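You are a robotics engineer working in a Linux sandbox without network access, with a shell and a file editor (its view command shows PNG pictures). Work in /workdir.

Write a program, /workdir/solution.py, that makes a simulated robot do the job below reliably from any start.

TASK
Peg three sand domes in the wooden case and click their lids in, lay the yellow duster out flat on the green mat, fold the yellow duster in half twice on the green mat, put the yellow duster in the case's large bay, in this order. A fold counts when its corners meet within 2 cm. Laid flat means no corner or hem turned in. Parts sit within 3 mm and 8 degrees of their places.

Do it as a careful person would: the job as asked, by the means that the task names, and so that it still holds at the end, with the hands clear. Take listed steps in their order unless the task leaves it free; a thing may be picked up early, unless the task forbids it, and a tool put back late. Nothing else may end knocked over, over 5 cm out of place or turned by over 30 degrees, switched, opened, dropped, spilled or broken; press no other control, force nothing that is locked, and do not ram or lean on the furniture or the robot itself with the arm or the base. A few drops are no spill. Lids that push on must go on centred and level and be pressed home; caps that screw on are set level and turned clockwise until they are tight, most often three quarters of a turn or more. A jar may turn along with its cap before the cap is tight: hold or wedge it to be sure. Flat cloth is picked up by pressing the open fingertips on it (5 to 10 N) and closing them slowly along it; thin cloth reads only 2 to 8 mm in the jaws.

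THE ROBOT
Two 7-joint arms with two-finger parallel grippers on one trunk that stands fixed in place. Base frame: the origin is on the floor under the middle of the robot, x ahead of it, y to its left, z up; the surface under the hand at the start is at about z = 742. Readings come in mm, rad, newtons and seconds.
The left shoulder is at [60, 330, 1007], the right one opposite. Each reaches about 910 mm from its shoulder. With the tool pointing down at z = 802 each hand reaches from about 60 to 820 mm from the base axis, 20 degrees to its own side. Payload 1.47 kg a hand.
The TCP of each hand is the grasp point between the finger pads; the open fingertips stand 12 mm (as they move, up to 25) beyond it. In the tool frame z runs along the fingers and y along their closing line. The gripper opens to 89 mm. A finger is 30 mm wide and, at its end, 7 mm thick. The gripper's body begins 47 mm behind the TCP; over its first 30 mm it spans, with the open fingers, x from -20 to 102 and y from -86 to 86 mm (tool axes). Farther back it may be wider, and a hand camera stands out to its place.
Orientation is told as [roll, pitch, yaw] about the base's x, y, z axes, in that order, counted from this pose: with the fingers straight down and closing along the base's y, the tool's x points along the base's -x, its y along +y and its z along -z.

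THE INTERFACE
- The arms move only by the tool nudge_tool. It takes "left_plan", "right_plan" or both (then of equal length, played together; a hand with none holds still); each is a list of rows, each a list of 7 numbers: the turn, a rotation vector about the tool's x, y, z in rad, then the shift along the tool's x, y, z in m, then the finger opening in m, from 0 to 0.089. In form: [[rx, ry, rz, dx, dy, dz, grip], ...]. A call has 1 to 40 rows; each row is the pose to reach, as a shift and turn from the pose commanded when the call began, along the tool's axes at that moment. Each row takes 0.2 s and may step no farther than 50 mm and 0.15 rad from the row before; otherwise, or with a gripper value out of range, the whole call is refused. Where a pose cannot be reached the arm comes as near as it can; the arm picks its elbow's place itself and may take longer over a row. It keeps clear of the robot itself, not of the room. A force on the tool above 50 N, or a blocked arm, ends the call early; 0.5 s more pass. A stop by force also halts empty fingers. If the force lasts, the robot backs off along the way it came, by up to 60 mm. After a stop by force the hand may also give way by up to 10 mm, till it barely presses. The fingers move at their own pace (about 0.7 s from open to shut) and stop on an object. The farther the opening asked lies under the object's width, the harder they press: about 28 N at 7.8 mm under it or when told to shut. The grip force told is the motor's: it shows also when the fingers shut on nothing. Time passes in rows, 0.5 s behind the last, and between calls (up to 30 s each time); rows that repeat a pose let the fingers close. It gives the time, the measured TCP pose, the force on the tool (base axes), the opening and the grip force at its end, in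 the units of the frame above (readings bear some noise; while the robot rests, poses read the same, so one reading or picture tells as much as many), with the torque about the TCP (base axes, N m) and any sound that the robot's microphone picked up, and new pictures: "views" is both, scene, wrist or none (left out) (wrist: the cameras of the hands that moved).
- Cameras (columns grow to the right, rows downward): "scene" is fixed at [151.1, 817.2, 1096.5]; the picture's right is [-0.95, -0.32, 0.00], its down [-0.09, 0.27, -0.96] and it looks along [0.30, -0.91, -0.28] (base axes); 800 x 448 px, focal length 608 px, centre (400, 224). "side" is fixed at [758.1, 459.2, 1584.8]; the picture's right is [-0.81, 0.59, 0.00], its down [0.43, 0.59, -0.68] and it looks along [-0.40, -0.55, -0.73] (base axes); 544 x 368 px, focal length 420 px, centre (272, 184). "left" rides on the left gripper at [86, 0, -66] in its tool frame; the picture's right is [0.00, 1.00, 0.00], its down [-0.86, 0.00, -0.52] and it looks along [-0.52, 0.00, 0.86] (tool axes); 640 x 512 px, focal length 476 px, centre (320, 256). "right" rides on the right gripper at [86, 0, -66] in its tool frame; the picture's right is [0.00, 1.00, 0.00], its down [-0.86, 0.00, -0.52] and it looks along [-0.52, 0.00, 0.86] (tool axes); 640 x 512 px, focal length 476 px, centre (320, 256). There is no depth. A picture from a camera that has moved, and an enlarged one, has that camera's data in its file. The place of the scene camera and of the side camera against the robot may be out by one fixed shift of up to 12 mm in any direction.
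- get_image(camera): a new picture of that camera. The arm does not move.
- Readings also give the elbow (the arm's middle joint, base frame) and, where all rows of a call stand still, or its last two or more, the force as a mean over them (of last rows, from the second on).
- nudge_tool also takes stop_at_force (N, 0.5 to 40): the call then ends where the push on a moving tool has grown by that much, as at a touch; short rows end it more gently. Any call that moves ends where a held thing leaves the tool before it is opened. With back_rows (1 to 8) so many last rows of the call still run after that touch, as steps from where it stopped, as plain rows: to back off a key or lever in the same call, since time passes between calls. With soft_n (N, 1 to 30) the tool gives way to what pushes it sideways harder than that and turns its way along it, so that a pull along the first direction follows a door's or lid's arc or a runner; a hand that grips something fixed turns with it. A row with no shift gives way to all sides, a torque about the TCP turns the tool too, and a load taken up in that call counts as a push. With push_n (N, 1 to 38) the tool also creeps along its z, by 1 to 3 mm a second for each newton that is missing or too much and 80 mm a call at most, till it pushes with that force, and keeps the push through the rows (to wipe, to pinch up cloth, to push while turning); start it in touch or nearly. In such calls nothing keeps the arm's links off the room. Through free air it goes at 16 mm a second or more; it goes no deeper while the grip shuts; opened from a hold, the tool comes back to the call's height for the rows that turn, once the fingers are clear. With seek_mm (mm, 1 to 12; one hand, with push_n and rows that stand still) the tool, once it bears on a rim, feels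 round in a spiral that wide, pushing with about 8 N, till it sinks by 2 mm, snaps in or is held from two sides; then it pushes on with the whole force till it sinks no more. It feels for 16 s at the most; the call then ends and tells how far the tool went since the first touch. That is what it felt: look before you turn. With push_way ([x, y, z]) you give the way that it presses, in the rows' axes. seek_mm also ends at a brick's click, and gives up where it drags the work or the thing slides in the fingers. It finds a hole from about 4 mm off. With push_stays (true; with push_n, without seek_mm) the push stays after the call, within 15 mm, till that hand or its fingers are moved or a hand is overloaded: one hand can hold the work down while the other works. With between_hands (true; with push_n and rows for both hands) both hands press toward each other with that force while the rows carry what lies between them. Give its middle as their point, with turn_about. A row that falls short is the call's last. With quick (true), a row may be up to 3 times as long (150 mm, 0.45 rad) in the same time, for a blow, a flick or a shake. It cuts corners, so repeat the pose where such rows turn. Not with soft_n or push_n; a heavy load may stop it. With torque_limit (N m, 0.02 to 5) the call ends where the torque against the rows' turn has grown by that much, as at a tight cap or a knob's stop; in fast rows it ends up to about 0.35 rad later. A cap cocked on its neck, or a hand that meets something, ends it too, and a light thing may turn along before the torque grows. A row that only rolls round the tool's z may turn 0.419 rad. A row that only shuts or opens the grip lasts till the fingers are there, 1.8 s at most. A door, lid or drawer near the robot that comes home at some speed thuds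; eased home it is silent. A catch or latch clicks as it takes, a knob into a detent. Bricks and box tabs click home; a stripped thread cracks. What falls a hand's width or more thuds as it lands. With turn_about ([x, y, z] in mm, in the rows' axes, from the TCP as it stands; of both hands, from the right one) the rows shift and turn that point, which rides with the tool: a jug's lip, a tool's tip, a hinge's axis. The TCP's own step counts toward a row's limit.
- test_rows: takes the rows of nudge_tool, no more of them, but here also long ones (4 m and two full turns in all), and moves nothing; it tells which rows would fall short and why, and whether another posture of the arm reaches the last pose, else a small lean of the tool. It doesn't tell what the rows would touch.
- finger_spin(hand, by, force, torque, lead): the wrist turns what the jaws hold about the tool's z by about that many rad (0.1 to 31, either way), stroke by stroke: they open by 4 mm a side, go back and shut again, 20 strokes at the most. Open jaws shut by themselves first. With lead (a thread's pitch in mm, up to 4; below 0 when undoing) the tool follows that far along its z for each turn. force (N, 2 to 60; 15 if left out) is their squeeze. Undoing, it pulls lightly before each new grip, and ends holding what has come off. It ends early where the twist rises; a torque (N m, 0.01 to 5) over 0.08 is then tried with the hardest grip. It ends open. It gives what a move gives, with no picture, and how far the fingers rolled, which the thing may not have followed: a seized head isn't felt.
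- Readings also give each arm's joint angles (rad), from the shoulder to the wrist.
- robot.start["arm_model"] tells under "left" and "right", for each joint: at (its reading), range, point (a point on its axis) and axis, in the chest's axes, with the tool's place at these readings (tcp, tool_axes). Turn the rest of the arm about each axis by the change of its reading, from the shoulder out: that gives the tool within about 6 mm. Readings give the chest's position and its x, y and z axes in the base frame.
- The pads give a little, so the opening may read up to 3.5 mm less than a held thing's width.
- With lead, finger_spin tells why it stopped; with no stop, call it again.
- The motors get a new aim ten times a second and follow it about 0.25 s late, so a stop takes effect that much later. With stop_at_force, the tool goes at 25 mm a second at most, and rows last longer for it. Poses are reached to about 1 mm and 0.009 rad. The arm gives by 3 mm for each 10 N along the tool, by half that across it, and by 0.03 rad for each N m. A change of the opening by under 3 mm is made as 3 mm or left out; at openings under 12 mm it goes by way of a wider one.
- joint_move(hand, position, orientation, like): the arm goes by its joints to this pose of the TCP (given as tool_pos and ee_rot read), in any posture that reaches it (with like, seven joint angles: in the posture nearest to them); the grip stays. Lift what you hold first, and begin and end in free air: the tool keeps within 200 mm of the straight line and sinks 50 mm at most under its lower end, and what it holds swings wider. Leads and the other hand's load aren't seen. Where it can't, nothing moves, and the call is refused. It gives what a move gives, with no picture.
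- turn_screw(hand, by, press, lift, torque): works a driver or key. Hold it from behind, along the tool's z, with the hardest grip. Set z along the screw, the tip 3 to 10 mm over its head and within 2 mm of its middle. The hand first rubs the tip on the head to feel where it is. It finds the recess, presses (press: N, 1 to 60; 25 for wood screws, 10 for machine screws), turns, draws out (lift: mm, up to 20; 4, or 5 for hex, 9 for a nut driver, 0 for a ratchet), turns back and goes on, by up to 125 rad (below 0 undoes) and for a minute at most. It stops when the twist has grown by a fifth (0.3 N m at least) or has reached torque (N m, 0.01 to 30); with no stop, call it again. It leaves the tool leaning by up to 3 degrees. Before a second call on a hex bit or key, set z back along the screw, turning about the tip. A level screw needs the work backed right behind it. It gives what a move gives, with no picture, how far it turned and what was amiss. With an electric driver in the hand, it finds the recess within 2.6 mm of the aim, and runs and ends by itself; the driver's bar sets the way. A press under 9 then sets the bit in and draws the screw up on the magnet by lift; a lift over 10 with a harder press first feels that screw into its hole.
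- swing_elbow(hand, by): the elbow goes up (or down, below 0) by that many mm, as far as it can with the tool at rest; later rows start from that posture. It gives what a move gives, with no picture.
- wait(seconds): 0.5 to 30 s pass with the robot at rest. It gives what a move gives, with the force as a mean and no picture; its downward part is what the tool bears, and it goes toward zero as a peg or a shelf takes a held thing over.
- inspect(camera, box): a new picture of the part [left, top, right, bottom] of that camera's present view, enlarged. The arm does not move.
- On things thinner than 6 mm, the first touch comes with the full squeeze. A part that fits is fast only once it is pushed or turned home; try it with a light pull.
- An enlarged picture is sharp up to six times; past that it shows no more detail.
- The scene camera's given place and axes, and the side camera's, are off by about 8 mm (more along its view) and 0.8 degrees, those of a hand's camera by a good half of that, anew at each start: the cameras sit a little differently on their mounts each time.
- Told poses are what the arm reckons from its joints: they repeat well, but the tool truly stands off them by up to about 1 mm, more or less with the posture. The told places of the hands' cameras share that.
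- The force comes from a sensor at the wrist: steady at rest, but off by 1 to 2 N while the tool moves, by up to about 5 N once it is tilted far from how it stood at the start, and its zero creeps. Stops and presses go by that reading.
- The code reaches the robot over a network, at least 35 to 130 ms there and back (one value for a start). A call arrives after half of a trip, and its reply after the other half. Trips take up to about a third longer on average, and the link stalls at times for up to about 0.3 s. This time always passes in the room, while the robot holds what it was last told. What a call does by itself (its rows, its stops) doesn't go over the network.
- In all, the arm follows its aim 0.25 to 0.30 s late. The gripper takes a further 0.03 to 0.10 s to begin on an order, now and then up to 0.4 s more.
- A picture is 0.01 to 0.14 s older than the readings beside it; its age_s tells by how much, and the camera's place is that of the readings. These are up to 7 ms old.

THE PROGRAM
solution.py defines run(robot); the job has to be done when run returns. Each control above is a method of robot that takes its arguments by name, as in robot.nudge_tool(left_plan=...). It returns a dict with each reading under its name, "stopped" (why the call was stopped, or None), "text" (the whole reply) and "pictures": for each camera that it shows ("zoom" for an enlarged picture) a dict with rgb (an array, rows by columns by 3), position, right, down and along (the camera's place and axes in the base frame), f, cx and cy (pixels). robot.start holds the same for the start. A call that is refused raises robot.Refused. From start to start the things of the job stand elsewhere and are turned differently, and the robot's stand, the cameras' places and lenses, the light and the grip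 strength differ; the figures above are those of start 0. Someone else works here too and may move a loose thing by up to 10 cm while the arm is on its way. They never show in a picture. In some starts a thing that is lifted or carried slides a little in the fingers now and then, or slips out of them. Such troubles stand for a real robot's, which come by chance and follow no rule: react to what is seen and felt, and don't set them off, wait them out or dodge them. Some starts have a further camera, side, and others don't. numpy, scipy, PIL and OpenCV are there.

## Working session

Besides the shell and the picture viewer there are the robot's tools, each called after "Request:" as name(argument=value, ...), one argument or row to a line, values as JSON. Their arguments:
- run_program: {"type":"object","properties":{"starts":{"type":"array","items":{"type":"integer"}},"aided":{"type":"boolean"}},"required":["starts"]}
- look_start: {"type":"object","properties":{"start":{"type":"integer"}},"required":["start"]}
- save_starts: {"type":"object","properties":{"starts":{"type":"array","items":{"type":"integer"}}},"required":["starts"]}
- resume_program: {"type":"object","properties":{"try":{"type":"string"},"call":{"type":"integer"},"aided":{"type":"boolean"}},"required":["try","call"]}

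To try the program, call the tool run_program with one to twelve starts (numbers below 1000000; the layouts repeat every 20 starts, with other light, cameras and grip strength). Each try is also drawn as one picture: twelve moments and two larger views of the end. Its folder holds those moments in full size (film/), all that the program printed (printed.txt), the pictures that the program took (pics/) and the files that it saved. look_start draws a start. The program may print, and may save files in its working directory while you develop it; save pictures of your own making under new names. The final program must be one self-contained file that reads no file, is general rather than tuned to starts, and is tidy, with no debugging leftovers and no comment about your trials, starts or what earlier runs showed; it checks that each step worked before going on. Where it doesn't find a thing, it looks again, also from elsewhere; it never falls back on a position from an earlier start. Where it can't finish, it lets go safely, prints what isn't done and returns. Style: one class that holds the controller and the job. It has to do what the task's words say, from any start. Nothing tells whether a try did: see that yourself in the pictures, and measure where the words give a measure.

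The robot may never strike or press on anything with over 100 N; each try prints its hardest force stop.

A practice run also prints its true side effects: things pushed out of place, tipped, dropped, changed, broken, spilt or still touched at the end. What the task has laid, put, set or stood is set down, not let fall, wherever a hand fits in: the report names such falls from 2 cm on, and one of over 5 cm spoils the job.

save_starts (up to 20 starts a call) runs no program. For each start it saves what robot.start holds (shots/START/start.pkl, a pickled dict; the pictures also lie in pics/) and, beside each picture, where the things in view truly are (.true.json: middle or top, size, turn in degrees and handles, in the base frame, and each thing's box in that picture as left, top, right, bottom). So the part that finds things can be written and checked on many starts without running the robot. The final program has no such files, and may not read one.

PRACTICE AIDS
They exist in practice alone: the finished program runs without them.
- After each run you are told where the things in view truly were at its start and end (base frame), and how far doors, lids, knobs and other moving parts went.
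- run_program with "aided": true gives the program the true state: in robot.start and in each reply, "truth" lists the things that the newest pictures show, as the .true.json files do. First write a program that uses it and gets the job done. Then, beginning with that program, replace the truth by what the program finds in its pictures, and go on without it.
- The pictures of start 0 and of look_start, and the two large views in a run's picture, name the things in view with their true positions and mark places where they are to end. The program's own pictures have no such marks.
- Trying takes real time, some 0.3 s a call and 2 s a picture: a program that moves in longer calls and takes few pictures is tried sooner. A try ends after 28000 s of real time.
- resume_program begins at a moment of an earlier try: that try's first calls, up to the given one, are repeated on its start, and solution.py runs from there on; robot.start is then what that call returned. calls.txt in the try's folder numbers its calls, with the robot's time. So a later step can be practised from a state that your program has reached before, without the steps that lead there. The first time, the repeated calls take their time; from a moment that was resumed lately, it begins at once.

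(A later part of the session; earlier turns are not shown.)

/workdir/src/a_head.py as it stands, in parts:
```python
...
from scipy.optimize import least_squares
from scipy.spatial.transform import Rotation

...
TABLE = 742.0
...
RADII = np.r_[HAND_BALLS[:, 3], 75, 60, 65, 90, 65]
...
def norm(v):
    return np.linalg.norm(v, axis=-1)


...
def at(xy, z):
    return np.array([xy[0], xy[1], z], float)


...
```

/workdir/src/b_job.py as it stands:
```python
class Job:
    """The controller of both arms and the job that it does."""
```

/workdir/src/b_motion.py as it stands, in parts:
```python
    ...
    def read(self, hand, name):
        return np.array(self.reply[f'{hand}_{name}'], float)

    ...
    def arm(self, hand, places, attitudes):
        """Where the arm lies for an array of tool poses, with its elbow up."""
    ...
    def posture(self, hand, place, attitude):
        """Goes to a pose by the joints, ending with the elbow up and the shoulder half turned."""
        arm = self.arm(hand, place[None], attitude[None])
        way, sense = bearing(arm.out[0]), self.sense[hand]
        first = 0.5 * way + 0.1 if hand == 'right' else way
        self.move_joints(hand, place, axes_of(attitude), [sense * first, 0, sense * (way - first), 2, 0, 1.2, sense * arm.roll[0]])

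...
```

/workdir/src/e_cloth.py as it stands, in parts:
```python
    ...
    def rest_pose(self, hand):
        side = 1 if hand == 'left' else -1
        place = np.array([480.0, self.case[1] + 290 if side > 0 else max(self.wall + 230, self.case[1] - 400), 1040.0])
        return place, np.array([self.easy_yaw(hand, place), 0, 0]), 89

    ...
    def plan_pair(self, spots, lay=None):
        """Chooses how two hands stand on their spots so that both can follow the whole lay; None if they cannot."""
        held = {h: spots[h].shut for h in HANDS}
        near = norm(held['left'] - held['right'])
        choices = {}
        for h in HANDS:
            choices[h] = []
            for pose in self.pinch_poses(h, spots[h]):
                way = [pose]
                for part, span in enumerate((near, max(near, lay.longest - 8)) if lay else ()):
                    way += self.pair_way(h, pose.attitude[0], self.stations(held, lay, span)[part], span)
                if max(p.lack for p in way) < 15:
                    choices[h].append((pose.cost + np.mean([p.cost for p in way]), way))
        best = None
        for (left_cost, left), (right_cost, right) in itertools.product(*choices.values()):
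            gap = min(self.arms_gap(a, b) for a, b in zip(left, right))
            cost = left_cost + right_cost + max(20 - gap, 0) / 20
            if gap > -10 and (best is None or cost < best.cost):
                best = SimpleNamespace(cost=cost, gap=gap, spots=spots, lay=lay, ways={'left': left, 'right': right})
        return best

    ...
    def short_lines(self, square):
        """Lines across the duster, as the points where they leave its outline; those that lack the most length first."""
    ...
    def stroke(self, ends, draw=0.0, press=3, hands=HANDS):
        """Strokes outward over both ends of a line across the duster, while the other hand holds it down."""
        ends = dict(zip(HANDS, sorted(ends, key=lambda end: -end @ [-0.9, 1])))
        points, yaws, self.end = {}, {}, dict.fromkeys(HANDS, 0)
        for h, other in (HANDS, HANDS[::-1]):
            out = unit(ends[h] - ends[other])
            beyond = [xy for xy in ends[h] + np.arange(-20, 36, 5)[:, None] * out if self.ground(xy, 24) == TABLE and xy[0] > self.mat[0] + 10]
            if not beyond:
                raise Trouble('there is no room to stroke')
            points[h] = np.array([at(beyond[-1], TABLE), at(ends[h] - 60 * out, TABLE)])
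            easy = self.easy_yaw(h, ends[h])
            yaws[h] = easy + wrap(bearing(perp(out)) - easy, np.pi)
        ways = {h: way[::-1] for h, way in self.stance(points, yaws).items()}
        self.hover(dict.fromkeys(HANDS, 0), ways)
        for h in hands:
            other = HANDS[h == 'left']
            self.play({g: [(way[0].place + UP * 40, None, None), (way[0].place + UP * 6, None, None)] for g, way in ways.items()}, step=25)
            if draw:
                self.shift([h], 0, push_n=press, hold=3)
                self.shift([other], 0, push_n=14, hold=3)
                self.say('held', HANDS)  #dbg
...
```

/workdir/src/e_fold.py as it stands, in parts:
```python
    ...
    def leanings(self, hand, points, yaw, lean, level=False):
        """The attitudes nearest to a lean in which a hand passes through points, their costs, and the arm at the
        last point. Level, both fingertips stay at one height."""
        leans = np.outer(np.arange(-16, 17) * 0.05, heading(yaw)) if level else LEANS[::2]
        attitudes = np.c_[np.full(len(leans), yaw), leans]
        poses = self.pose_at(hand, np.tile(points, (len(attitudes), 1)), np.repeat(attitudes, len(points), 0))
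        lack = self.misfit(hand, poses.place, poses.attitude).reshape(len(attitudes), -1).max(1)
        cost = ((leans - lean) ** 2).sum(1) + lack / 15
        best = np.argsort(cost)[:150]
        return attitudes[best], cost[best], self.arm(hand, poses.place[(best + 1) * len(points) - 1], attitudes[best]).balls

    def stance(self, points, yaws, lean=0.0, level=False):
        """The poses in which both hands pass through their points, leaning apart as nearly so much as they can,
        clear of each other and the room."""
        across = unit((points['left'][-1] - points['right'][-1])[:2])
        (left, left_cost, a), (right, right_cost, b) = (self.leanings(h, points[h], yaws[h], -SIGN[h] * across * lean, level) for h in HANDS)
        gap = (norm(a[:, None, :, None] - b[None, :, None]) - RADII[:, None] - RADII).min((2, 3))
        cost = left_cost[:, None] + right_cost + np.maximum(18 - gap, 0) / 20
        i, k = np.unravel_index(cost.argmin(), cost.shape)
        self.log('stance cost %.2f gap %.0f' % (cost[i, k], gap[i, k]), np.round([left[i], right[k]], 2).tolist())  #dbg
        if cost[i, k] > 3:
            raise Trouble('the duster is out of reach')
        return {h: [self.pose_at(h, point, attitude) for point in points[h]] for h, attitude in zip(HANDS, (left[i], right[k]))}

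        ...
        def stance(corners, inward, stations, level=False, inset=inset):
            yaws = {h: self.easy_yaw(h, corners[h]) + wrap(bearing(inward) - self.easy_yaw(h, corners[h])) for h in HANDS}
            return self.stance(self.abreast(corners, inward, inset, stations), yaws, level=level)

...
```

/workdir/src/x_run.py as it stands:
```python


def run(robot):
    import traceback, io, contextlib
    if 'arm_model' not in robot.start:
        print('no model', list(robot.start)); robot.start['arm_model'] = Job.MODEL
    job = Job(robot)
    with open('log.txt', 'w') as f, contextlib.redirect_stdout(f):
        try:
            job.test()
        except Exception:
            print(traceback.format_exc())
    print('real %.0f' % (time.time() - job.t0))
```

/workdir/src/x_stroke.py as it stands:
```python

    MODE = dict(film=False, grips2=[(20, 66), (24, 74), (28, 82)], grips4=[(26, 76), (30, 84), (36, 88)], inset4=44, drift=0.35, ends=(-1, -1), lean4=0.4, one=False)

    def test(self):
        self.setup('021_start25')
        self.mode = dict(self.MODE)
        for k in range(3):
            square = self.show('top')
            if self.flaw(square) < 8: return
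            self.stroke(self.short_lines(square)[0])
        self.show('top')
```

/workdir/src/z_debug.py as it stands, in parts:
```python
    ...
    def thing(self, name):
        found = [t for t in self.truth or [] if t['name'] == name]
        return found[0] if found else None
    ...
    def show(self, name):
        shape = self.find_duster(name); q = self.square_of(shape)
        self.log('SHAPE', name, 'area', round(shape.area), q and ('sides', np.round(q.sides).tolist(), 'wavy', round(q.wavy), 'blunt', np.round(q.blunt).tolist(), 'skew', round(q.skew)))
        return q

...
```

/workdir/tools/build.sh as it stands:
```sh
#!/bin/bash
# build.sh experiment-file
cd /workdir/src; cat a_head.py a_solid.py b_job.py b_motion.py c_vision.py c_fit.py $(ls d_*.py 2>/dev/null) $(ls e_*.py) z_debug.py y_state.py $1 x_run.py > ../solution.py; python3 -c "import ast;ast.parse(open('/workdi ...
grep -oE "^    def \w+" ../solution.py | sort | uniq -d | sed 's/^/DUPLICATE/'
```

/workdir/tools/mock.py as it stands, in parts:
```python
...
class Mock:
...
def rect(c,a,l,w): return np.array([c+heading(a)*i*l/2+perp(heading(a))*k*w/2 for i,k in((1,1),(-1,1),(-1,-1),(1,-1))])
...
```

```bash
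cd /workdir; python3 - <<'EOF'
p='src/e_fold.py'; s=open(p).read()
def rep(a,b):
    global s
    assert s.count(a)==1,a
    s=s.replace(a,b)
rep('''their costs, and the arm at the
        last point. Level''','''their costs, and the arm at
        each point. Level''')
rep('''        return attitudes[best], cost[best], self.arm(hand, poses.place[(best + 1) * len(points) - 1], attitudes[best]).balls''',
'''        return attitudes[best], cost[best], [self.arm(hand, poses.place[best * len(points) + k], attitudes[best]).balls for k in range(len(points))]''')
rep('''(left, left_cost, a), (right, right_cost, b) = (''','''(left, left_cost, left_arms), (right, right_cost, right_arms) = (
            ''')
rep('''        gap = (norm(a[:, None, :, None] - b[None, :, None]) - RADII[:, None] - RADII).min((2, 3))''',
'''        gap = np.min([(cdist(a.reshape(-1, 3), b.reshape(-1, 3)).reshape(len(a), len(RADII), len(b), -1) - RADII[:, None, None] - RADII).min((1, 3))
                      for a, b in zip(left_arms, right_arms)], 0)''')
open(p,'w').write(s)
p='src/a_head.py'; s=open(p).read()
rep("from scipy.spatial.transform","from scipy.spatial.distance import cdist\nfrom scipy.spatial.transform")
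open(p,'w').write(s)
EOF
tools/build.sh x_stroke.py; ST=0 SHOW="elbow MISS" python3 tools/mockfold.py 13 15 6 2>&1 | cut -c1-200 | head -40; sed -n 90,95p runs/021_start25/calls.txt
cat > tools/mockstroke.py <<'EOF'
import sys; sys.path[:0]=['/workdir','/workdir/tools']
from mock import *
import os; os.chdir('/workdir/tmp')
for k in map(int,sys.argv[1:]):
    m=Mock(k); j=Job(m); m.job=j; j.say=lambda *a:None; j.keep=lambda *a:None; j.cloth_truth=lambda:None; j.gaps=lambda *a:None; j.zoom=lambda *a:None; j.true_corners=lambda *a:None
    j.log=lambda *a,**k:(print(*a,**k) if a[0][:6] in os.environ.get('SHOW','astrid stance elbow MISS way').split() else None)
    c=j.thing('wooden case')['centre']; x0=max(c[0]-166,330+0.5*max(0,c[1]-70)); yl=c[1]-170; o=np.array([x0,yl])
    j.case=np.r_[c[:2],0.]; j.mat=j.case[:2]-[191,660]; j.wall=j.mat[1]-30; j.near_x=x0; j.left_y=yl
    j.mode=dict(j.MODE)
    print('=====',k,c); j.posture('left',*j.rest_pose('left')[:2]); j.posture('right',*j.rest_pose('right')[:2]); t=time.time()
    for dx in (0,75):
      m.polys=[rect(o+[dx+156,-182],0,312,330)]
      for i in range(12):
        e=j.short_lines(j.show('flat'))[i]; print(np.round(e).tolist())
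        try: j.stroke(e)
        except Trouble as e: print('TROUBLE',e)
    print('cpu',time.time()-t,'margin',m.marg)
EOF
SHOW="stance" python3 tools/mockstroke.py 6 15 | cut -c1-150
```

```text
===== 13 [490.0, 50.0, 754.0]
cpu 3.751873016357422 margin 206.89659446122823
===== 15 [540.0, 200.0, 754.0]
elbow right 3 [-9. 40.]
elbow right -5 [ 7. 36.]
elbow right 4 [-11.  35.]
elbow right 6 [-23.  71.]
elbow right -2 [-12.  43.]
elbow right -9 [-49.  32.]
cpu 4.6438071727752686 margin 162.22529027002372
===== 6 [440.0, 0.0, 754.0]
cpu 4.261704444885254 margin 290.2432070789763
90 173.3 s nudge_tool
91 174.9 s nudge_tool
92 176.1 s nudge_tool
93 180.3 s nudge_tool
94 180.4 s get_image
95 184.1 s nudge_tool
===== 6 [440.0, 0.0, 754.0]
[[329.0, -187.0], [641.0, -516.0]]
stance cost 0.00 gap 99 [[-5.52, 0.0, 0.0], [-2.38, 0.0, 0.0]]
[[330.0, -517.0], [642.0, -187.0]]
stance cost 0.10 gap 214 [[-3.9, 0.25, -0.2], [-3.9, 0.0, 0.0]]
[[329.0, -213.0], [642.0, -212.0]]
stance cost 0.05 gap 18 [[-4.71, 0.15, -0.15], [-1.57, -0.05, 0.05]]
[[329.0, -283.0], [642.0, -285.0]]
stance cost 0.09 gap 20 [[-4.72, 0.05, -0.25], [-1.58, -0.1, 0.1]]
[[329.0, -355.0], [642.0, -355.0]]
stance cost 0.14 gap 21 [[-4.71, 0.0, -0.3], [-4.71, -0.1, 0.2]]
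   GAP -9 [ 389. -348.  860.] [ 679. -360.  860.] {'quick': True}
[[329.0, -427.0], [642.0, -426.0]]
stance cost 0.30 gap 20 [[-4.71, 0.2, -0.5], [-4.71, 0.1, 0.0]]
[[329.0, -499.0], [642.0, -498.0]]
stance cost 2.47 gap 39 [[-4.71, 0.45, -0.75], [-4.71, 0.0, 0.0]]
   MISFIT left 19 [ 380. -482.  816.] [-4.71  0.4  -0.75] span [644.] bend [0.26] roll [0.15] wall [0.] {'quick': True}
   MISFIT left 25 [ 379. -482.  776.] [-4.71  0.4  -0.75] span [650.] bend [0.31] roll [0.16] wall [0.] {}
   MISFIT left 25 [ 379. -482.  776.] [-4.71  0.4  -0.75] span [650.] bend [0.31] roll [0.16] wall [0.] {'push_n': 3}
   MISFIT left 24 [ 360. -482.  776.] [-4.71  0.4  -0.75] span [644.] bend [0.2] roll [0.08] wall [0.] {'push_n': 3}
   LIMIT left [284.0, -482.0, 776.0] [1.42, 1.66, 2.41, -0.17, -2.73, 0.54, -0.05]
   MISFIT left 18 [ 284. -482.  790.] [-4.71  0.4  -0.75] span [620.] bend [0.07] roll [0.11] wall [0.] {}
   LIMIT left [284.0, -482.0, 816.0] [1.45, 1.57, 2.43, -0.24, -2.71, 0.57, -0.1]
   MISFIT left 25 [ 379. -482.  776.] [-4.71  0.4  -0.75] span [650.] bend [0.31] roll [0.16] wall [0.] {}
   LIMIT left [308.0, -482.0, 815.0] [1.39, 1.6, 2.44, -0.18, -2.7, 0.58, -0.13]
   MISFIT left 25 [ 379. -482.  776.] [-4.71  0.4  -0.75] span [650.] bend [0.31] roll [0.16] wall [0.] {'push_n': 10}
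   LIMIT left [379.0, -482.0, 776.0] [1.15, 2.04, 2.93, 0.61, -3.14, 0.86, -0.23]
   MISFIT left 23 [ 379. -482.  790.] [-4.71  0.4  -0.75] span [648.] bend [0.27] roll [0.16] wall [0.] {}
   LIMIT left [379.0, -482.0, 790.0] [1.18, 1.85, 2.9, 0.27, -3.1, 0.73, -0.23]
   MISFIT left 13 [ 381. -481.  860.] [-4.71  0.3  -0.8 ] span [638.] bend [0.26] roll [0.41] wall [0.] {'quick': True}
   LIMIT left [446.0, 33.0, 980.0] [0.92, 0.25, 2.77, -1.42, -2.9, 1.25, -0.07]
[[556.0, -517.0], [549.0, -185.0]]
stance cost 0.05 gap 98 [[-3.12, 0.15, -0.15], [-3.12, 0.0, 0.0]]
   LIMIT left [488.0, 224.0, 1016.0] [0.72, 0.25, 2.56, -1.26, -2.98, 1.65, 0.09]
   LIMIT left [547.0, -242.0, 793.0] [0.92, 1.4, 2.8, -0.24, -2.79, 1.27, 0.86]
   LIMIT left [547.0, -242.0, 776.0] [0.92, 1.43, 2.81, -0.24, -2.79, 1.24, 0.86]
   LIMIT left [545.0, -147.0, 776.0] [0.92, 1.16, 2.82, -0.74, -2.76, 1.03, 0.68]
   LIMIT left [545.0, -147.0, 789.0] [0.92, 1.14, 2.81, -0.74, -2.76, 1.05, 0.68]
   LIMIT left [545.0, -170.0, 814.0] [0.93, 1.15, 2.81, -0.64, -2.78, 1.14, 0.73]
   LIMIT left [547.0, -241.0, 776.0] [0.92, 1.43, 2.81, -0.24, -2.79, 1.24, 0.86]
   LIMIT left [547.0, -241.0, 789.0] [0.92, 1.41, 2.81, -0.24, -2.79, 1.26, 0.86]
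   LIMIT left [488.0, 224.0, 1018.0] [0.71, 0.25, 2.57, -1.25, -2.99, 1.66, 0.09]
[[624.0, -518.0], [616.0, -185.0]]
stance cost 0.20 gap 151 [[-3.12, 0.2, -0.4], [-3.12, 0.0, 0.0]]
   LIMIT left [497.0, 224.0, 1016.0] [0.69, 0.27, 2.56, -1.24, -2.95, 1.64, 0.07]
   LIMIT left [613.0, -235.0, 810.0] [0.81, 1.44, 2.81, -0.19, -2.64, 1.1, 0.72]
   LIMIT left [613.0, -235.0, 776.0] [0.8, 1.5, 2.82, -0.18, -2.64, 1.05, 0.71]
   LIMIT left [611.0, -140.0, 776.0] [0.78, 1.24, 2.86, -0.67, -2.59, 0.88, 0.48]
   LIMIT left [611.0, -140.0, 816.0] [0.78, 1.17, 2.85, -0.67, -2.6, 0.94, 0.5]
   LIMIT left [611.0, -164.0, 814.0] [0.8, 1.23, 2.84, -0.58, -2.61, 0.97, 0.55]
   LIMIT left [613.0, -236.0, 776.0] [0.8, 1.5, 2.82, -0.18, -2.64, 1.05, 0.71]
   LIMIT left [613.0, -236.0, 816.0] [0.81, 1.43, 2.82, -0.19, -2.65, 1.11, 0.72]
   LIMIT left [497.0, 224.0, 1018.0] [0.69, 0.27, 2.56, -1.24, -2.95, 1.65, 0.07]
[[482.0, -518.0], [490.0, -185.0]]
stance cost 0.01 gap 78 [[-3.17, 0.05, -0.05], [-3.17, 0.0, 0.0]]
   LIMIT left [481.0, 223.0, 1016.0] [0.73, 0.24, 2.57, -1.26, -3.01, 1.67, 0.1]
   LIMIT left [487.0, -244.0, 774.0] [0.97, 1.43, 2.83, -0.17, -2.85, 1.48, 0.9]
   LIMIT left [487.0, -244.0, 774.0] [0.97, 1.43, 2.83, -0.17, -2.85, 1.48, 0.9]
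   LIMIT left [490.0, -149.0, 774.0] [0.98, 1.14, 2.83, -0.72, -2.84, 1.24, 0.74]
   LIMIT left [490.0, -149.0, 787.0] [0.98, 1.12, 2.82, -0.71, -2.85, 1.27, 0.74]
   LIMIT left [489.0, -173.0, 813.0] [0.99, 1.14, 2.82, -0.6, -2.85, 1.36, 0.78]
   LIMIT left [487.0, -244.0, 774.0] [0.97, 1.43, 2.84, -0.17, -2.85, 1.48, 0.9]
   LIMIT left [487.0, -244.0, 787.0] [0.97, 1.41, 2.83, -0.17, -2.85, 1.5, 0.9]
   LIMIT left [481.0, 223.0, 1017.0] [0.72, 0.23, 2.58, -1.26, -3.01, 1.67, 0.1]
[[624.0, -517.0], [615.0, -185.0]]
stance cost 0.20 gap 150 [[-3.12, 0.2, -0.4], [-3.12, 0.0, 0.0]]
   LIMIT left [497.0, 224.0, 1016.0] [0.68, 0.27, 2.57, -1.24, -2.95, 1.64, 0.07]
   LIMIT left [612.0, -236.0, 810.0] [0.81, 1.44, 2.82, -0.2, -2.65, 1.1, 0.72]
   LIMIT left [612.0, -236.0, 776.0] [0.8, 1.5, 2.83, -0.19, -2.65, 1.05, 0.72]
   LIMIT left [609.0, -141.0, 776.0] [0.78, 1.24, 2.87, -0.67, -2.6, 0.87, 0.49]
   LIMIT left [609.0, -141.0, 816.0] [0.78, 1.17, 2.86, -0.68, -2.61, 0.94, 0.51]
   LIMIT left [610.0, -164.0, 814.0] [0.8, 1.22, 2.85, -0.59, -2.62, 0.97, 0.56]
   LIMIT left [612.0, -235.0, 776.0] [0.8, 1.5, 2.83, -0.19, -2.65, 1.05, 0.72]
   LIMIT left [612.0, -235.0, 816.0] [0.81, 1.43, 2.82, -0.2, -2.65, 1.11, 0.73]
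   LIMIT left [496.0, 224.0, 1017.0] [0.68, 0.27, 2.57, -1.24, -2.95, 1.65, 0.07]
[[346.0, -517.0], [355.0, -185.0]]
stance cost 0.00 gap 59 [[-3.17, 0.0, 0.0], [-3.17, 0.0, 0.0]]
   LIMIT left [448.0, 156.0, 992.0] [0.84, 0.21, 2.65, -1.34, -3.04, 1.61, 0.29]
   LIMIT left [353.0, -245.0, 773.0] [1.18, 1.19, 2.92, -0.6, -2.93, 1.37, 1.03]
   LIMIT left [353.0, -245.0, 773.0] [1.18, 1.19, 2.92, -0.6, -2.93, 1.37, 1.03]
   LIMIT left [356.0, -150.0, 773.0] [1.17, 0.94, 2.9, -1.04, -2.93, 1.18, 0.92]
   LIMIT left [356.0, -150.0, 786.0] [1.17, 0.92, 2.9, -1.04, -2.94, 1.21, 0.92]
   LIMIT left [355.0, -174.0, 811.0] [1.18, 0.93, 2.9, -0.93, -2.94, 1.3, 0.95]
   LIMIT left [353.0, -245.0, 773.0] [1.18, 1.19, 2.92, -0.6, -2.93, 1.37, 1.03]
   LIMIT left [353.0, -245.0, 786.0] [1.18, 1.17, 2.92, -0.6, -2.94, 1.39, 1.03]
   LIMIT left [448.0, 156.0, 995.0] [0.83, 0.21, 2.67, -1.34, -3.05, 1.62, 0.29]
[[404.0, -187.0], [716.0, -516.0]]
stance cost 0.01 gap 83 [[-5.52, 0.0, 0.0], [-2.38, 0.05, -0.05]]
   LIMIT left [476.0, 225.0, 1016.0] [0.7, 0.22, 2.61, -1.27, -3.03, 1.68, -0.19]
   LIMIT left [446.0, -230.0, 773.0] [0.98, 1.32, 3.07, -0.34, -3.07, 1.47, -1.42]
   LIMIT left [446.0, -230.0, 773.0] [0.98, 1.32, 3.07, -0.34, -3.07, 1.47, -1.42]
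   LIMIT left [380.0, -161.0, 773.0] [1.03, 0.99, 3.07, -0.93, -3.08, 1.22, -1.41]
   LIMIT left [380.0, -161.0, 786.0] [1.03, 0.97, 3.07, -0.93, -3.08, 1.24, -1.41]
   LIMIT left [397.0, -179.0, 811.0] [1.02, 1.0, 3.07, -0.8, -3.08, 1.35, -1.41]
   LIMIT left [446.0, -230.0, 773.0] [0.98, 1.32, 3.07, -0.35, -3.07, 1.47, -1.42]
   LIMIT left [446.0, -230.0, 786.0] [0.98, 1.3, 3.07, -0.34, -3.07, 1.5, -1.42]
   LIMIT left [476.0, 225.0, 1017.0] [0.66, 0.21, 2.66, -1.27, -3.04, 1.68, -0.18]
[[405.0, -517.0], [717.0, -187.0]]
stance cost 0.41 gap 243 [[-3.9, 0.45, -0.45], [-3.9, 0.0, 0.0]]
   LIMIT left [503.0, 226.0, 1016.0] [0.63, 0.25, 2.63, -1.25, -2.97, 1.6, -0.03]
   LIMIT left [665.0, -220.0, 811.0] [0.78, 1.45, 2.89, -0.28, -2.82, 0.78, -0.07]
   LIMIT left [665.0, -220.0, 777.0] [0.78, 1.53, 2.89, -0.25, -2.82, 0.74, -0.07]
   LIMIT left [671.0, -213.0, 777.0] [0.76, 1.53, 2.89, -0.25, -2.82, 0.74, -0.09]
   LIMIT left [730.0, -151.0, 817.0] [0.63, 1.48, 2.93, -0.2, -2.77, 0.84, -0.23]
   LIMIT left [665.0, -220.0, 811.0] [0.78, 1.45, 2.89, -0.28, -2.82, 0.78, -0.07]
   LIMIT left [665.0, -220.0, 777.0] [0.78, 1.53, 2.89, -0.25, -2.82, 0.74, -0.07]
   LIMIT left [665.0, -220.0, 817.0] [0.78, 1.44, 2.89, -0.28, -2.82, 0.79, -0.07]
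   LIMIT left [503.0, 226.0, 1018.0] [0.62, 0.25, 2.64, -1.25, -2.97, 1.6, -0.03]
[[404.0, -213.0], [717.0, -213.0]]
stance cost 0.10 gap 22 [[-4.71, 0.15, -0.25], [-1.57, 0.0, 0.1]]
   LIMIT left [473.0, 124.0, 977.0] [0.75, 0.28, 2.76, -1.33, -2.98, 1.47, -0.21]
   LIMIT left [460.0, -207.0, 794.0] [0.97, 1.06, 3.04, -0.85, -3.0, 0.94, -0.7]
   LIMIT left [460.0, -207.0, 777.0] [0.97, 1.1, 3.04, -0.85, -3.0, 0.91, -0.7]
   LIMIT left [365.0, -207.0, 777.0] [1.13, 0.95, 3.03, -1.11, -3.04, 0.79, -0.55]
   LIMIT left [365.0, -207.0, 790.0] [1.13, 0.93, 3.03, -1.11, -3.04, 0.82, -0.55]
   LIMIT left [389.0, -207.0, 815.0] [1.09, 0.91, 3.03, -1.05, -3.03, 0.9, -0.59]
   LIMIT left [460.0, -207.0, 777.0] [0.98, 1.1, 3.04, -0.85, -3.0, 0.91, -0.7]
   LIMIT left [460.0, -207.0, 790.0] [0.98, 1.07, 3.04, -0.85, -3.0, 0.94, -0.7]
   LIMIT left [473.0, 124.0, 980.0] [0.75, 0.28, 2.76, -1.33, -2.98, 1.48, -0.21]
[[404.0, -283.0], [717.0, -285.0]]
stance cost 0.14 gap 19 [[-4.72, 0.05, -0.35], [-1.58, 0.0, 0.1]]
   LIMIT left [476.0, 149.0, 993.0] [0.71, 0.27, 2.73, -1.29, -2.95, 1.56, -0.15]
   LIMIT left [463.0, -275.0, 794.0] [0.96, 1.24, 3.07, -0.54, -2.88, 1.05, -0.72]
   LIMIT left [463.0, -275.0, 777.0] [0.96, 1.27, 3.07, -0.54, -2.88, 1.03, -0.73]
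   LIMIT left [368.0, -275.0, 777.0] [1.11, 1.11, 3.07, -0.85, -2.9, 0.86, -0.62]
   LIMIT left [368.0, -275.0, 803.0] [1.11, 1.06, 3.06, -0.85, -2.91, 0.91, -0.61]
   LIMIT left [391.0, -275.0, 815.0] [1.07, 1.07, 3.06, -0.78, -2.9, 0.97, -0.64]
   LIMIT left [463.0, -275.0, 777.0] [0.96, 1.27, 3.07, -0.54, -2.88, 1.03, -0.73]
   LIMIT left [463.0, -275.0, 803.0] [0.96, 1.23, 3.07, -0.54, -2.88, 1.07, -0.72]
   LIMIT left [476.0, 149.0, 995.0] [0.71, 0.27, 2.74, -1.29, -2.96, 1.57, -0.15]
[[404.0, -355.0], [717.0, -356.0]]
stance cost 0.21 gap 22 [[-4.72, 0.05, -0.45], [-4.72, 0.05, 0.05]]
   LIMIT left [476.0, 132.0, 992.0] [0.72, 0.29, 2.75, -1.28, -2.93, 1.55, -0.12]
   LIMIT left [463.0, -344.0, 811.0] [0.99, 1.42, 3.09, -0.22, -2.86, 1.11, -0.66]
   LIMIT left [463.0, -344.0, 777.0] [0.99, 1.48, 3.09, -0.2, -2.85, 1.06, -0.67]
   LIMIT left [368.0, -344.0, 777.0] [1.13, 1.27, 3.08, -0.59, -2.87, 0.86, -0.58]
   LIMIT left [368.0, -344.0, 817.0] [1.13, 1.2, 3.08, -0.6, -2.88, 0.93, -0.57]
   LIMIT left [391.0, -344.0, 816.0] [1.09, 1.24, 3.08, -0.53, -2.87, 0.96, -0.6]
   LIMIT left [463.0, -344.0, 777.0] [0.99, 1.48, 3.09, -0.2, -2.85, 1.06, -0.67]
   LIMIT left [463.0, -344.0, 817.0] [0.99, 1.41, 3.08, -0.22, -2.86, 1.12, -0.66]
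   LIMIT left [476.0, 132.0, 995.0] [0.69, 0.28, 2.78, -1.27, -2.94, 1.55, -0.12]
[[404.0, -427.0], [717.0, -427.0]]
stance cost 1.21 gap 21 [[-4.71, 0.45, -0.55], [-4.71, 0.15, 0.05]]
   LIMIT left [471.0, 55.0, 977.0] [0.79, 0.28, 2.85, -1.38, -2.96, 1.27, -0.1]
   LIMIT left [454.0, -415.0, 777.0] [1.12, 1.63, 2.99, -0.11, -3.19, 0.67, -0.36]
   LIMIT left [454.0, -415.0, 777.0] [1.12, 1.63, 2.99, -0.11, -3.19, 0.67, -0.36]
   MISFIT left 18 [ 359. -415.  777.] [-4.71  0.45 -0.6 ] span [591.] bend [0.07] roll [0.23] wall [0.] {'push_n': 3}
   LIMIT left [359.0, -415.0, 777.0] [1.29, 1.45, 2.92, -0.45, -3.26, 0.54, -0.15]
   MISFIT left 16 [ 359. -415.  790.] [-4.71  0.45 -0.6 ] span [589.] bend [0.09] roll [0.23] wall [0.] {}
   LIMIT left [359.0, -415.0, 817.0] [1.29, 1.37, 2.93, -0.49, -3.25, 0.59, -0.18]
   LIMIT left [382.0, -415.0, 816.0] [1.25, 1.4, 2.95, -0.43, -3.23, 0.61, -0.23]
   LIMIT left [454.0, -415.0, 777.0] [1.12, 1.63, 3.0, -0.11, -3.19, 0.67, -0.36]
   LIMIT left [454.0, -415.0, 791.0] [1.12, 1.6, 3.0, -0.13, -3.19, 0.68, -0.36]
   LIMIT left [471.0, 55.0, 980.0] [0.77, 0.28, 2.88, -1.37, -2.97, 1.27, -0.09]
[[404.0, -499.0], [717.0, -498.0]]
stance cost 4.32 gap 33 [[-4.71, 0.4, -0.8], [-4.71, 0.05, -0.05]]
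TROUBLE the duster is out of reach
   LIMIT left [480.0, 290.0, 1040.0] [0.52, 0.18, 2.65, -1.24, -3.06, 1.74, -0.04]
[[631.0, -517.0], [624.0, -185.0]]
stance cost 0.21 gap 139 [[-3.12, 0.35, -0.3], [-3.12, 0.0, 0.0]]
   LIMIT left [497.0, 224.0, 1016.0] [0.59, 0.24, 2.7, -1.26, -3.01, 1.62, 0.09]
   LIMIT left [617.0, -238.0, 811.0] [0.85, 1.43, 2.87, -0.22, -2.92, 1.04, 0.83]
   LIMIT left [617.0, -238.0, 777.0] [0.85, 1.49, 2.87, -0.2, -2.92, 0.99, 0.83]
   LIMIT left [615.0, -143.0, 777.0] [0.81, 1.23, 2.91, -0.7, -2.88, 0.76, 0.65]
   LIMIT left [615.0, -143.0, 817.0] [0.81, 1.16, 2.9, -0.71, -2.88, 0.83, 0.66]
   LIMIT left [615.0, -167.0, 816.0] [0.83, 1.21, 2.9, -0.61, -2.89, 0.87, 0.7]
   LIMIT left [617.0, -238.0, 777.0] [0.85, 1.49, 2.88, -0.2, -2.92, 0.99, 0.83]
   LIMIT left [617.0, -238.0, 817.0] [0.85, 1.42, 2.87, -0.22, -2.92, 1.05, 0.83]
   LIMIT left [497.0, 224.0, 1018.0] [0.58, 0.24, 2.72, -1.25, -3.01, 1.62, 0.1]
[[489.0, -517.0], [496.0, -185.0]]
stance cost 0.01 gap 94 [[-3.16, 0.0, -0.1], [-3.16, 0.0, 0.0]]
   LIMIT left [482.0, 223.0, 1016.0] [0.59, 0.22, 2.72, -1.26, -3.04, 1.67, 0.11]
   LIMIT left [495.0, -243.0, 774.0] [0.94, 1.4, 2.97, -0.23, -2.95, 1.4, 0.88]
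   LIMIT left [495.0, -243.0, 774.0] [0.94, 1.4, 2.97, -0.23, -2.95, 1.4, 0.88]
   LIMIT left [497.0, -148.0, 774.0] [0.9, 1.12, 2.96, -0.75, -2.93, 1.18, 0.74]
   LIMIT left [497.0, -148.0, 787.0] [0.9, 1.1, 2.96, -0.75, -2.94, 1.2, 0.74]
   LIMIT left [496.0, -172.0, 812.0] [0.92, 1.11, 2.96, -0.63, -2.94, 1.29, 0.78]
   LIMIT left [495.0, -243.0, 774.0] [0.94, 1.4, 2.97, -0.23, -2.95, 1.4, 0.88]
   LIMIT left [495.0, -243.0, 787.0] [0.94, 1.38, 2.97, -0.23, -2.95, 1.42, 0.88]
   LIMIT left [482.0, 223.0, 1018.0] [0.58, 0.22, 2.75, -1.26, -3.05, 1.67, 0.11]
[[565.0, -517.0], [556.0, -185.0]]
stance cost 0.07 gap 83 [[-3.12, 0.25, -0.1], [-3.12, 0.0, 0.0]]
   LIMIT left [489.0, 223.0, 1016.0] [0.58, 0.22, 2.75, -1.26, -3.05, 1.64, 0.12]
   LIMIT left [551.0, -243.0, 793.0] [0.93, 1.44, 2.92, -0.16, -3.06, 1.31, 0.94]
   LIMIT left [551.0, -243.0, 776.0] [0.93, 1.46, 2.92, -0.16, -3.06, 1.29, 0.94]
   LIMIT left [549.0, -148.0, 776.0] [0.91, 1.17, 2.92, -0.72, -3.04, 1.02, 0.83]
   LIMIT left [549.0, -148.0, 790.0] [0.91, 1.14, 2.92, -0.72, -3.05, 1.05, 0.83]
   LIMIT left [550.0, -172.0, 815.0] [0.92, 1.16, 2.92, -0.61, -3.05, 1.14, 0.85]
   LIMIT left [552.0, -243.0, 776.0] [0.93, 1.46, 2.92, -0.16, -3.06, 1.29, 0.94]
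   LIMIT left [552.0, -243.0, 790.0] [0.93, 1.44, 2.92, -0.16, -3.06, 1.31, 0.94]
   LIMIT left [489.0, 223.0, 1017.0] [0.56, 0.22, 2.77, -1.26, -3.05, 1.64, 0.12]
[[489.0, -518.0], [497.0, -185.0]]
stance cost 0.01 gap 95 [[-3.17, 0.0, -0.1], [-3.17, 0.0, 0.0]]
   LIMIT left [482.0, 223.0, 1016.0] [0.56, 0.22, 2.77, -1.26, -3.05, 1.67, 0.12]
   LIMIT left [496.0, -243.0, 774.0] [0.94, 1.4, 3.0, -0.23, -2.98, 1.4, 0.88]
   LIMIT left [496.0, -243.0, 774.0] [0.94, 1.4, 3.0, -0.23, -2.98, 1.4, 0.88]
   LIMIT left [498.0, -148.0, 774.0] [0.88, 1.12, 3.0, -0.74, -2.97, 1.18, 0.75]
   LIMIT left [498.0, -148.0, 787.0] [0.88, 1.1, 3.0, -0.74, -2.97, 1.2, 0.75]
   LIMIT left [498.0, -171.0, 812.0] [0.9, 1.12, 3.0, -0.63, -2.98, 1.29, 0.78]
   LIMIT left [496.0, -243.0, 774.0] [0.94, 1.4, 3.01, -0.23, -2.99, 1.4, 0.88]
   LIMIT left [496.0, -243.0, 787.0] [0.94, 1.38, 3.01, -0.23, -2.99, 1.43, 0.88]
   LIMIT left [482.0, 223.0, 1017.0] [0.53, 0.22, 2.8, -1.26, -3.06, 1.67, 0.12]
[[421.0, -517.0], [430.0, -185.0]]
stance cost 0.00 gap 65 [[-3.17, 0.0, 0.0], [-3.17, 0.0, 0.0]]
   LIMIT left [467.0, 156.0, 992.0] [0.63, 0.26, 2.87, -1.28, -3.07, 1.61, 0.29]
   LIMIT left [428.0, -245.0, 773.0] [1.02, 1.34, 3.06, -0.32, -3.06, 1.49, 0.97]
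   LIMIT left [428.0, -245.0, 773.0] [1.02, 1.34, 3.06, -0.32, -3.06, 1.49, 0.97]
   LIMIT left [431.0, -150.0, 773.0] [0.96, 1.05, 3.05, -0.83, -3.06, 1.26, 0.86]
   LIMIT left [431.0, -150.0, 786.0] [0.96, 1.03, 3.05, -0.82, -3.06, 1.29, 0.86]
   LIMIT left [430.0, -174.0, 811.0] [0.98, 1.05, 3.05, -0.71, -3.06, 1.38, 0.89]
   LIMIT left [429.0, -245.0, 773.0] [1.02, 1.34, 3.06, -0.32, -3.06, 1.49, 0.97]
   LIMIT left [429.0, -245.0, 786.0] [1.02, 1.32, 3.06, -0.32, -3.06, 1.51, 0.97]
cpu 14.396520853042603 margin 200.75636006878585
===== 15 [540.0, 200.0, 754.0]
[[394.0, 13.0], [707.0, -315.0]]
stance cost 0.01 gap 144 [[-2.38, 0.0, 0.0], [-2.38, -0.05, -0.05]]
[[394.0, -316.0], [707.0, 14.0]]
stance cost 0.03 gap 179 [[-3.9, 0.1, -0.1], [-3.9, -0.05, -0.05]]
   MISFIT right 29 [ 371. -340.  813.] [-3.9  -0.05 -0.05] span [254.] bend [0.64] roll [0.82] wall [29.] {}
   MISFIT right 16 [ 375. -339.  836.] [-3.9 -0.2 -0.1] span [302.] bend [0.9] roll [0.87] wall [16.] {'quick': True}
[[394.0, -147.0], [707.0, -156.0]]
stance cost 0.06 gap 20 [[-4.74, 0.15, -0.15], [-1.6, 0.0, 0.1]]
[[393.0, -4.0], [707.0, -4.0]]
stance cost 0.11 gap 19 [[-4.71, 0.1, -0.1], [-1.57, 0.15, 0.25]]
[[394.0, -5.0], [707.0, -3.0]]
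stance cost 0.11 gap 18 [[-4.71, 0.1, -0.1], [-1.57, 0.15, 0.25]]
[[622.0, -317.0], [621.0, 15.0]]
stance cost 0.01 gap 61 [[-3.14, 0.0, 0.0], [-3.14, 0.0, -0.1]]
[[394.0, -226.0], [708.0, -220.0]]
stance cost 0.10 gap 21 [[-4.69, 0.15, -0.25], [-1.55, 0.0, 0.1]]
[[420.0, -317.0], [420.0, 15.0]]
stance cost 0.02 gap 61 [[-3.14, 0.0, 0.0], [-3.14, 0.0, -0.1]]
[[554.0, -317.0], [555.0, 15.0]]
stance cost 0.01 gap 61 [[-3.14, 0.0, 0.0], [-3.14, 0.0, -0.1]]
[[488.0, -318.0], [487.0, 14.0]]
stance cost 0.01 gap 61 [[-3.14, 0.0, 0.0], [-3.14, 0.0, -0.1]]
[[690.0, -317.0], [689.0, 15.0]]
stance cost 0.03 gap 90 [[-3.14, 0.1, -0.1], [-3.14, 0.0, -0.1]]
[[690.0, -317.0], [687.0, 15.0]]
stance cost 0.03 gap 90 [[-3.13, 0.1, -0.1], [-3.13, 0.0, -0.1]]
[[782.0, -316.0], [470.0, 13.0]]
stance cost 0.05 gap 120 [[-2.38, 0.0, 0.0], [-2.38, 0.2, -0.1]]
[[469.0, -316.0], [781.0, 13.0]]
stance cost 0.18 gap 166 [[-3.9, 0.4, -0.1], [-3.9, 0.05, -0.05]]
[[494.0, -317.0], [494.0, 14.0]]
stance cost 0.01 gap 59 [[-3.14, 0.0, 0.0], [-3.14, 0.0, -0.1]]
[[562.0, -317.0], [561.0, 14.0]]
stance cost 0.01 gap 60 [[-3.14, 0.0, 0.0], [-3.14, 0.0, -0.1]]
[[782.0, -156.0], [469.0, -155.0]]
stance cost 0.27 gap 19 [[-4.72, 0.15, -0.15], [-1.58, 0.25, 0.4]]
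[[782.0, -76.0], [469.0, -76.0]]
stance cost 0.44 gap 21 [[-4.71, 0.15, -0.15], [-1.57, 0.3, 0.45]]
[[696.0, -317.0], [694.0, 15.0]]
stance cost 0.03 gap 90 [[-3.14, 0.1, -0.1], [-3.14, 0.0, -0.1]]
[[696.0, -317.0], [694.0, 15.0]]
stance cost 0.03 gap 90 [[-3.14, 0.1, -0.1], [-3.14, 0.0, -0.1]]
[[782.0, -156.0], [468.0, -155.0]]
stance cost 0.27 gap 19 [[-4.72, 0.15, -0.15], [-1.57, 0.25, 0.4]]
[[782.0, -226.0], [468.0, -223.0]]
stance cost 0.23 gap 23 [[-4.72, 0.2, -0.3], [-1.58, 0.25, 0.2]]
[[622.0, -318.0], [627.0, 14.0]]
stance cost 0.01 gap 61 [[-3.15, 0.0, 0.0], [-3.15, 0.0, -0.1]]
[[764.0, -318.0], [764.0, 15.0]]
stance cost 0.18 gap 118 [[-3.14, 0.35, -0.2], [-3.14, 0.1, -0.1]]
cpu 19.96484351158142 margin 161.923828324285
```

```bash
cd /workdir; python3 - <<'EOF'
p='src/e_fold.py'; s=open(p).read()
def rep(a,b):
    global s
    assert s.count(a)==1,a
    s=s.replace(a,b)
rep("cost = ((leans - lean) ** 2).sum(1) + lack / 15\n","cost = ((leans - lean) ** 2).sum(1) + lack / 15 + 3 * (lack > 15)\n")
rep("np.maximum(18 - gap, 0) / 20\n","np.maximum(18 - gap, 0) / 20 + 3 * (gap < 0)\n")
open(p,'w').write(s)
p='src/e_cloth.py'; s=open(p).read()
rep("if gap > -10 and","if gap > -2 and")
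rep("points[h] = np.array([at(beyond[-1], TABLE), at(ends[h] - 60 * out, TABLE)])","points[h] = np.array([at(xy, TABLE + z) for xy, z in zip([ends[h] - 60 * out, beyond[-1]] * 2, (0, 0, 80, 40))])")
rep("ways = {h: way[::-1] for h, way in self.stance(points, yaws).items()}","ways = self.stance(points, yaws)")
open(p,'w').write(s)
EOF
tools/build.sh x_stroke.py; SHOW="" python3 tools/mockstroke.py 6 15 | grep -v "^\[\[" | cut -c1-150 | head -20
```

```text
===== 6 [440.0, 0.0, 754.0]
TROUBLE the duster is out of reach
   MISFIT left 15 [ 361. -413.  778.] [-4.71  0.4  -0.6 ] span [592.] bend [0.1] roll [0.27] wall [0.] {'push_n': 3}
   MISFIT left 14 [ 361. -413.  791.] [-4.71  0.4  -0.6 ] span [590.] bend [0.11] roll [0.27] wall [0.] {}
TROUBLE the duster is out of reach
cpu 16.362144708633423 margin 161.92028211800834
===== 15 [540.0, 200.0, 754.0]
cpu 15.8584566116333 margin 158.97481790187624
```

Request:
resume_program(
  try="021_start25",
  call=93,
  aided=true,
)

```text
start 25: the program ran to its end; ended at 256 s after 42 calls; force stops 0; side effects: none; picture: runs/041_start25/film.png
truly, at the start (base frame, mm): collared sand dome middle [361.0, 405.0, 768.0], turned 87.0 degrees; collared sand dome middle [435.0, 383.0, 768.0], turned -93.0 degrees; collared sand dome middle [551.0, 392.0, 765.0], turned -152.0 degrees; cast lid middle [428.0, 290.0, 748.0], turned -68.0 degrees; cast lid middle [481.0, 289.0, 748.0], turned -16.0 degrees; cast lid middle [552.0, 339.0, 748.0], turned 91.0 degrees; yellow duster middle [568.0, -235.0, 763.0], its own corners [[549.0, -263.0, 743.0], [436.0, -246.0, 748.0], [679.0, -235.0, 760.0], [686.0, -261.0, 744.0]], 24% lying open; green mat top [691.0, 110.0, 742.0], turned -90.0 degrees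; case's large bay top [527.0, 150.0, 748.0], turned -90.0 degrees; wooden case middle [490.0, 150.0, 754.0], turned -90.0 degrees; dome board middle [433.0, 392.0, 746.0], turned -107.0 degrees
truly, at the end (base frame, mm): collared sand dome middle [361.0, 405.0, 768.0], turned 87.0 degrees; collared sand dome middle [435.0, 383.0, 768.0], turned -93.0 degrees; collared sand dome middle [551.0, 392.0, 765.0], turned -152.0 degrees; cast lid middle [428.0, 290.0, 748.0], turned -68.0 degrees; cast lid middle [481.0, 289.0, 748.0], turned -16.0 degrees; cast lid middle [552.0, 339.0, 748.0], turned 91.0 degrees; yellow duster middle [484.0, -187.0, 744.0], its own corners [[652.0, -347.0, 743.0], [644.0, -51.0, 743.0], [312.0, -27.0, 743.0], [337.0, -337.0, 746.0]], 90% lying open; green mat top [691.0, 110.0, 742.0], turned -90.0 degrees; case's large bay top [527.0, 150.0, 748.0], turned -90.0 degrees; dome board middle [433.0, 392.0, 746.0], turned -107.0 degrees; wooden case middle [490.0, 150.0, 754.0], turned -90.0 degrees
real 389
```

```bash
cd /workdir; grep -v "PIC\|cost\|astride" runs/041_start25/log.txt | cut -c1-250; python3 tools/seq.py 4 runs/041_start25
```

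```text
 182.8   TRUE corners [[684, -322, 743], [671, -68, 767], [363, -104, 761], [354, -331, 746]] open 0.88 top 767.0 dist [255, 310, 227, 330, 388, 412]
 182.8 SHAPE top area 92911 ('sides', [283.0, 333.0, 283.0, 328.0], 'wavy', 14, 'blunt', [16.0, 2.0, 3.0, 1.0], 'skew', 6)
 182.8 lacks [-42, -19, -1, 0, 2, 2, 1, -40, -28, -28, -28, -30]
 186.8 elbow right 2 [13. 42.]
 188.1    joints off [-0.0, 0.0, 0.0, -0.0, -0.01, 0.0, 0.0]
 192.1 held l [407.0, -98.2, 768.1] o[-5.38, -0.0, 0.0] F[-0.4, -0.1, 0.6] w0.0 ff22.9 | r [637.6, -280.8, 767.5] o[-2.24, 0.0, -0.0] F[-3.1, -0.4, 10.7] w0.0 ff22.9
 194.9 stroked l [334.7, -39.0, 768.3] o[-5.38, 0.0, 0.0] F[1.8, -1.4, 3.3] w0.0 ff23.1 | r [637.6, -280.8, 767.5] o[-2.24, 0.0, -0.0] F[-3.3, -0.4, 11.0] w0.0 ff22.6
 196.1 short right 7.3 0.006 []
 200.7 held l [407.8, -100.9, 767.6] o[-5.38, 0.0, -0.0] F[-2.2, 2.4, 11.3] w0.0 ff22.7 | r [635.7, -281.4, 767.7] o[-2.24, -0.0, -0.0] F[-0.5, -0.1, 0.7] w0.0 ff22.2
 203.5 stroked l [408.4, -101.8, 767.7] o[-5.38, 0.0, -0.0] F[-0.4, 0.2, 9.4] w0.0 ff22.7 | r [709.7, -341.2, 766.5] o[-2.25, -0.0, -0.0] F[-0.3, -0.1, 0.0] w0.0 ff22.2
 204.6 short left 7.5 0.006 []
 208.3   TRUE corners [[688, -328, 743], [677, -26, 743], [346, -10, 751], [376, -319, 745]] open 0.9 top 755.0 dist [302, 331, 310, 312, 467, 420]
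 208.3 SHAPE top area 94466 ('sides', [305.0, 290.0, 333.0, 304.0], 'wavy', 8, 'blunt', [2.0, 7.0, 1.0, 2.0], 'skew', 46)
 208.3 lacks [-37, 12, -3, -10, -19, -18, -14, -17, -18, -13, -3, 3]
 215.5 held l [629.9, -68.9, 769.4] o[-3.94, 0.1, 0.0] F[-0.5, 0.2, 0.2] w0.0 ff22.8 | r [420.7, -276.2, 767.5] o[-3.94, 0.0, -0.0] F[-2.7, -1.0, 12.3] w0.0 ff22.7
 218.3 stroked l [698.4, -3.5, 768.7] o[-3.94, 0.1, 0.0] F[-1.6, -0.2, 2.6] w0.0 ff22.5 | r [421.2, -275.9, 767.5] o[-3.94, 0.0, -0.0] F[-2.0, -0.8, 12.1] w0.0 ff22.8
 224.3 held l [631.1, -71.0, 768.8] o[-3.94, 0.1, -0.0] F[-2.5, 1.0, 10.0] w0.0 ff22.6 | r [419.6, -276.3, 767.8] o[-3.94, 0.0, -0.0] F[-0.3, -0.1, 0.3] w0.0 ff22.4
 227.1 stroked l [628.8, -74.8, 768.4] o[-3.94, 0.1, -0.0] F[-4.3, -2.9, 8.8] w0.0 ff23.1 | r [354.9, -341.2, 768.2] o[-3.94, 0.01, -0.0] F[5.3, 5.2, 1.5] w0.0 ff23.0
 228.3 short left 7.8 0.004 []
 231.2   TRUE corners [[651, -344, 743], [664, -42, 743], [347, -54, 748], [326, -359, 746]] open 0.9 top 754.0 dist [302, 317, 305, 325, 420, 463]
 231.2 SHAPE top area 93991 ('sides', [299.0, 317.0, 302.0, 315.0], 'wavy', 8, 'blunt', [6.0, 2.0, 3.0, 5.0], 'skew', 64)
 231.2 lacks [-37, 6, -10, -13, -18, -14, -5, -10, -12, -14, -11, -8]
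 239.4 held l [388.8, -95.2, 768.6] o[-5.47, 0.0, 0.01] F[-0.6, -0.2, 0.6] w0.0 ff22.2 | r [607.0, -299.5, 767.5] o[-2.33, 0.0, 0.0] F[-2.1, -0.3, 9.3] w0.0 ff21.8
 242.2 stroked l [321.4, -31.5, 768.0] o[-5.47, 0.01, 0.0] F[1.4, -1.9, 2.9] w0.0 ff22.5 | r [606.9, -299.4, 767.5] o[-2.33, 0.0, 0.0] F[-2.3, -0.4, 9.5] w0.0 ff21.4
 243.3 short right 7.6 0.006 []
 247.9 held l [390.2, -97.7, 767.5] o[-5.47, 0.0, 0.0] F[-1.5, 2.7, 11.1] w0.0 ff22.1 | r [605.8, -300.0, 768.4] o[-2.33, -0.0, 0.0] F[-0.3, -0.1, -0.2] w0.0 ff22.2
 250.7 stroked l [390.6, -98.5, 767.5] o[-5.47, 0.0, 0.0] F[0.1, 0.2, 9.6] w0.0 ff22.9 | r [675.3, -365.2, 766.7] o[-2.33, -0.0, 0.0] F[-0.2, -0.1, -0.1] w0.0 ff21.7
 251.9 short left 6.4 0.003 []
 255.5   TRUE corners [[652, -347, 743], [644, -51, 743], [312, -27, 743], [337, -337, 746]] open 0.9 top 752.0 dist [296, 332, 311, 315, 466, 419]
 255.5 SHAPE top area 93859 ('sides', [301.0, 285.0, 331.0, 308.0], 'wavy', 8, 'blunt', [5.0, 8.0, 1.0, 7.0], 'skew', 48)
```

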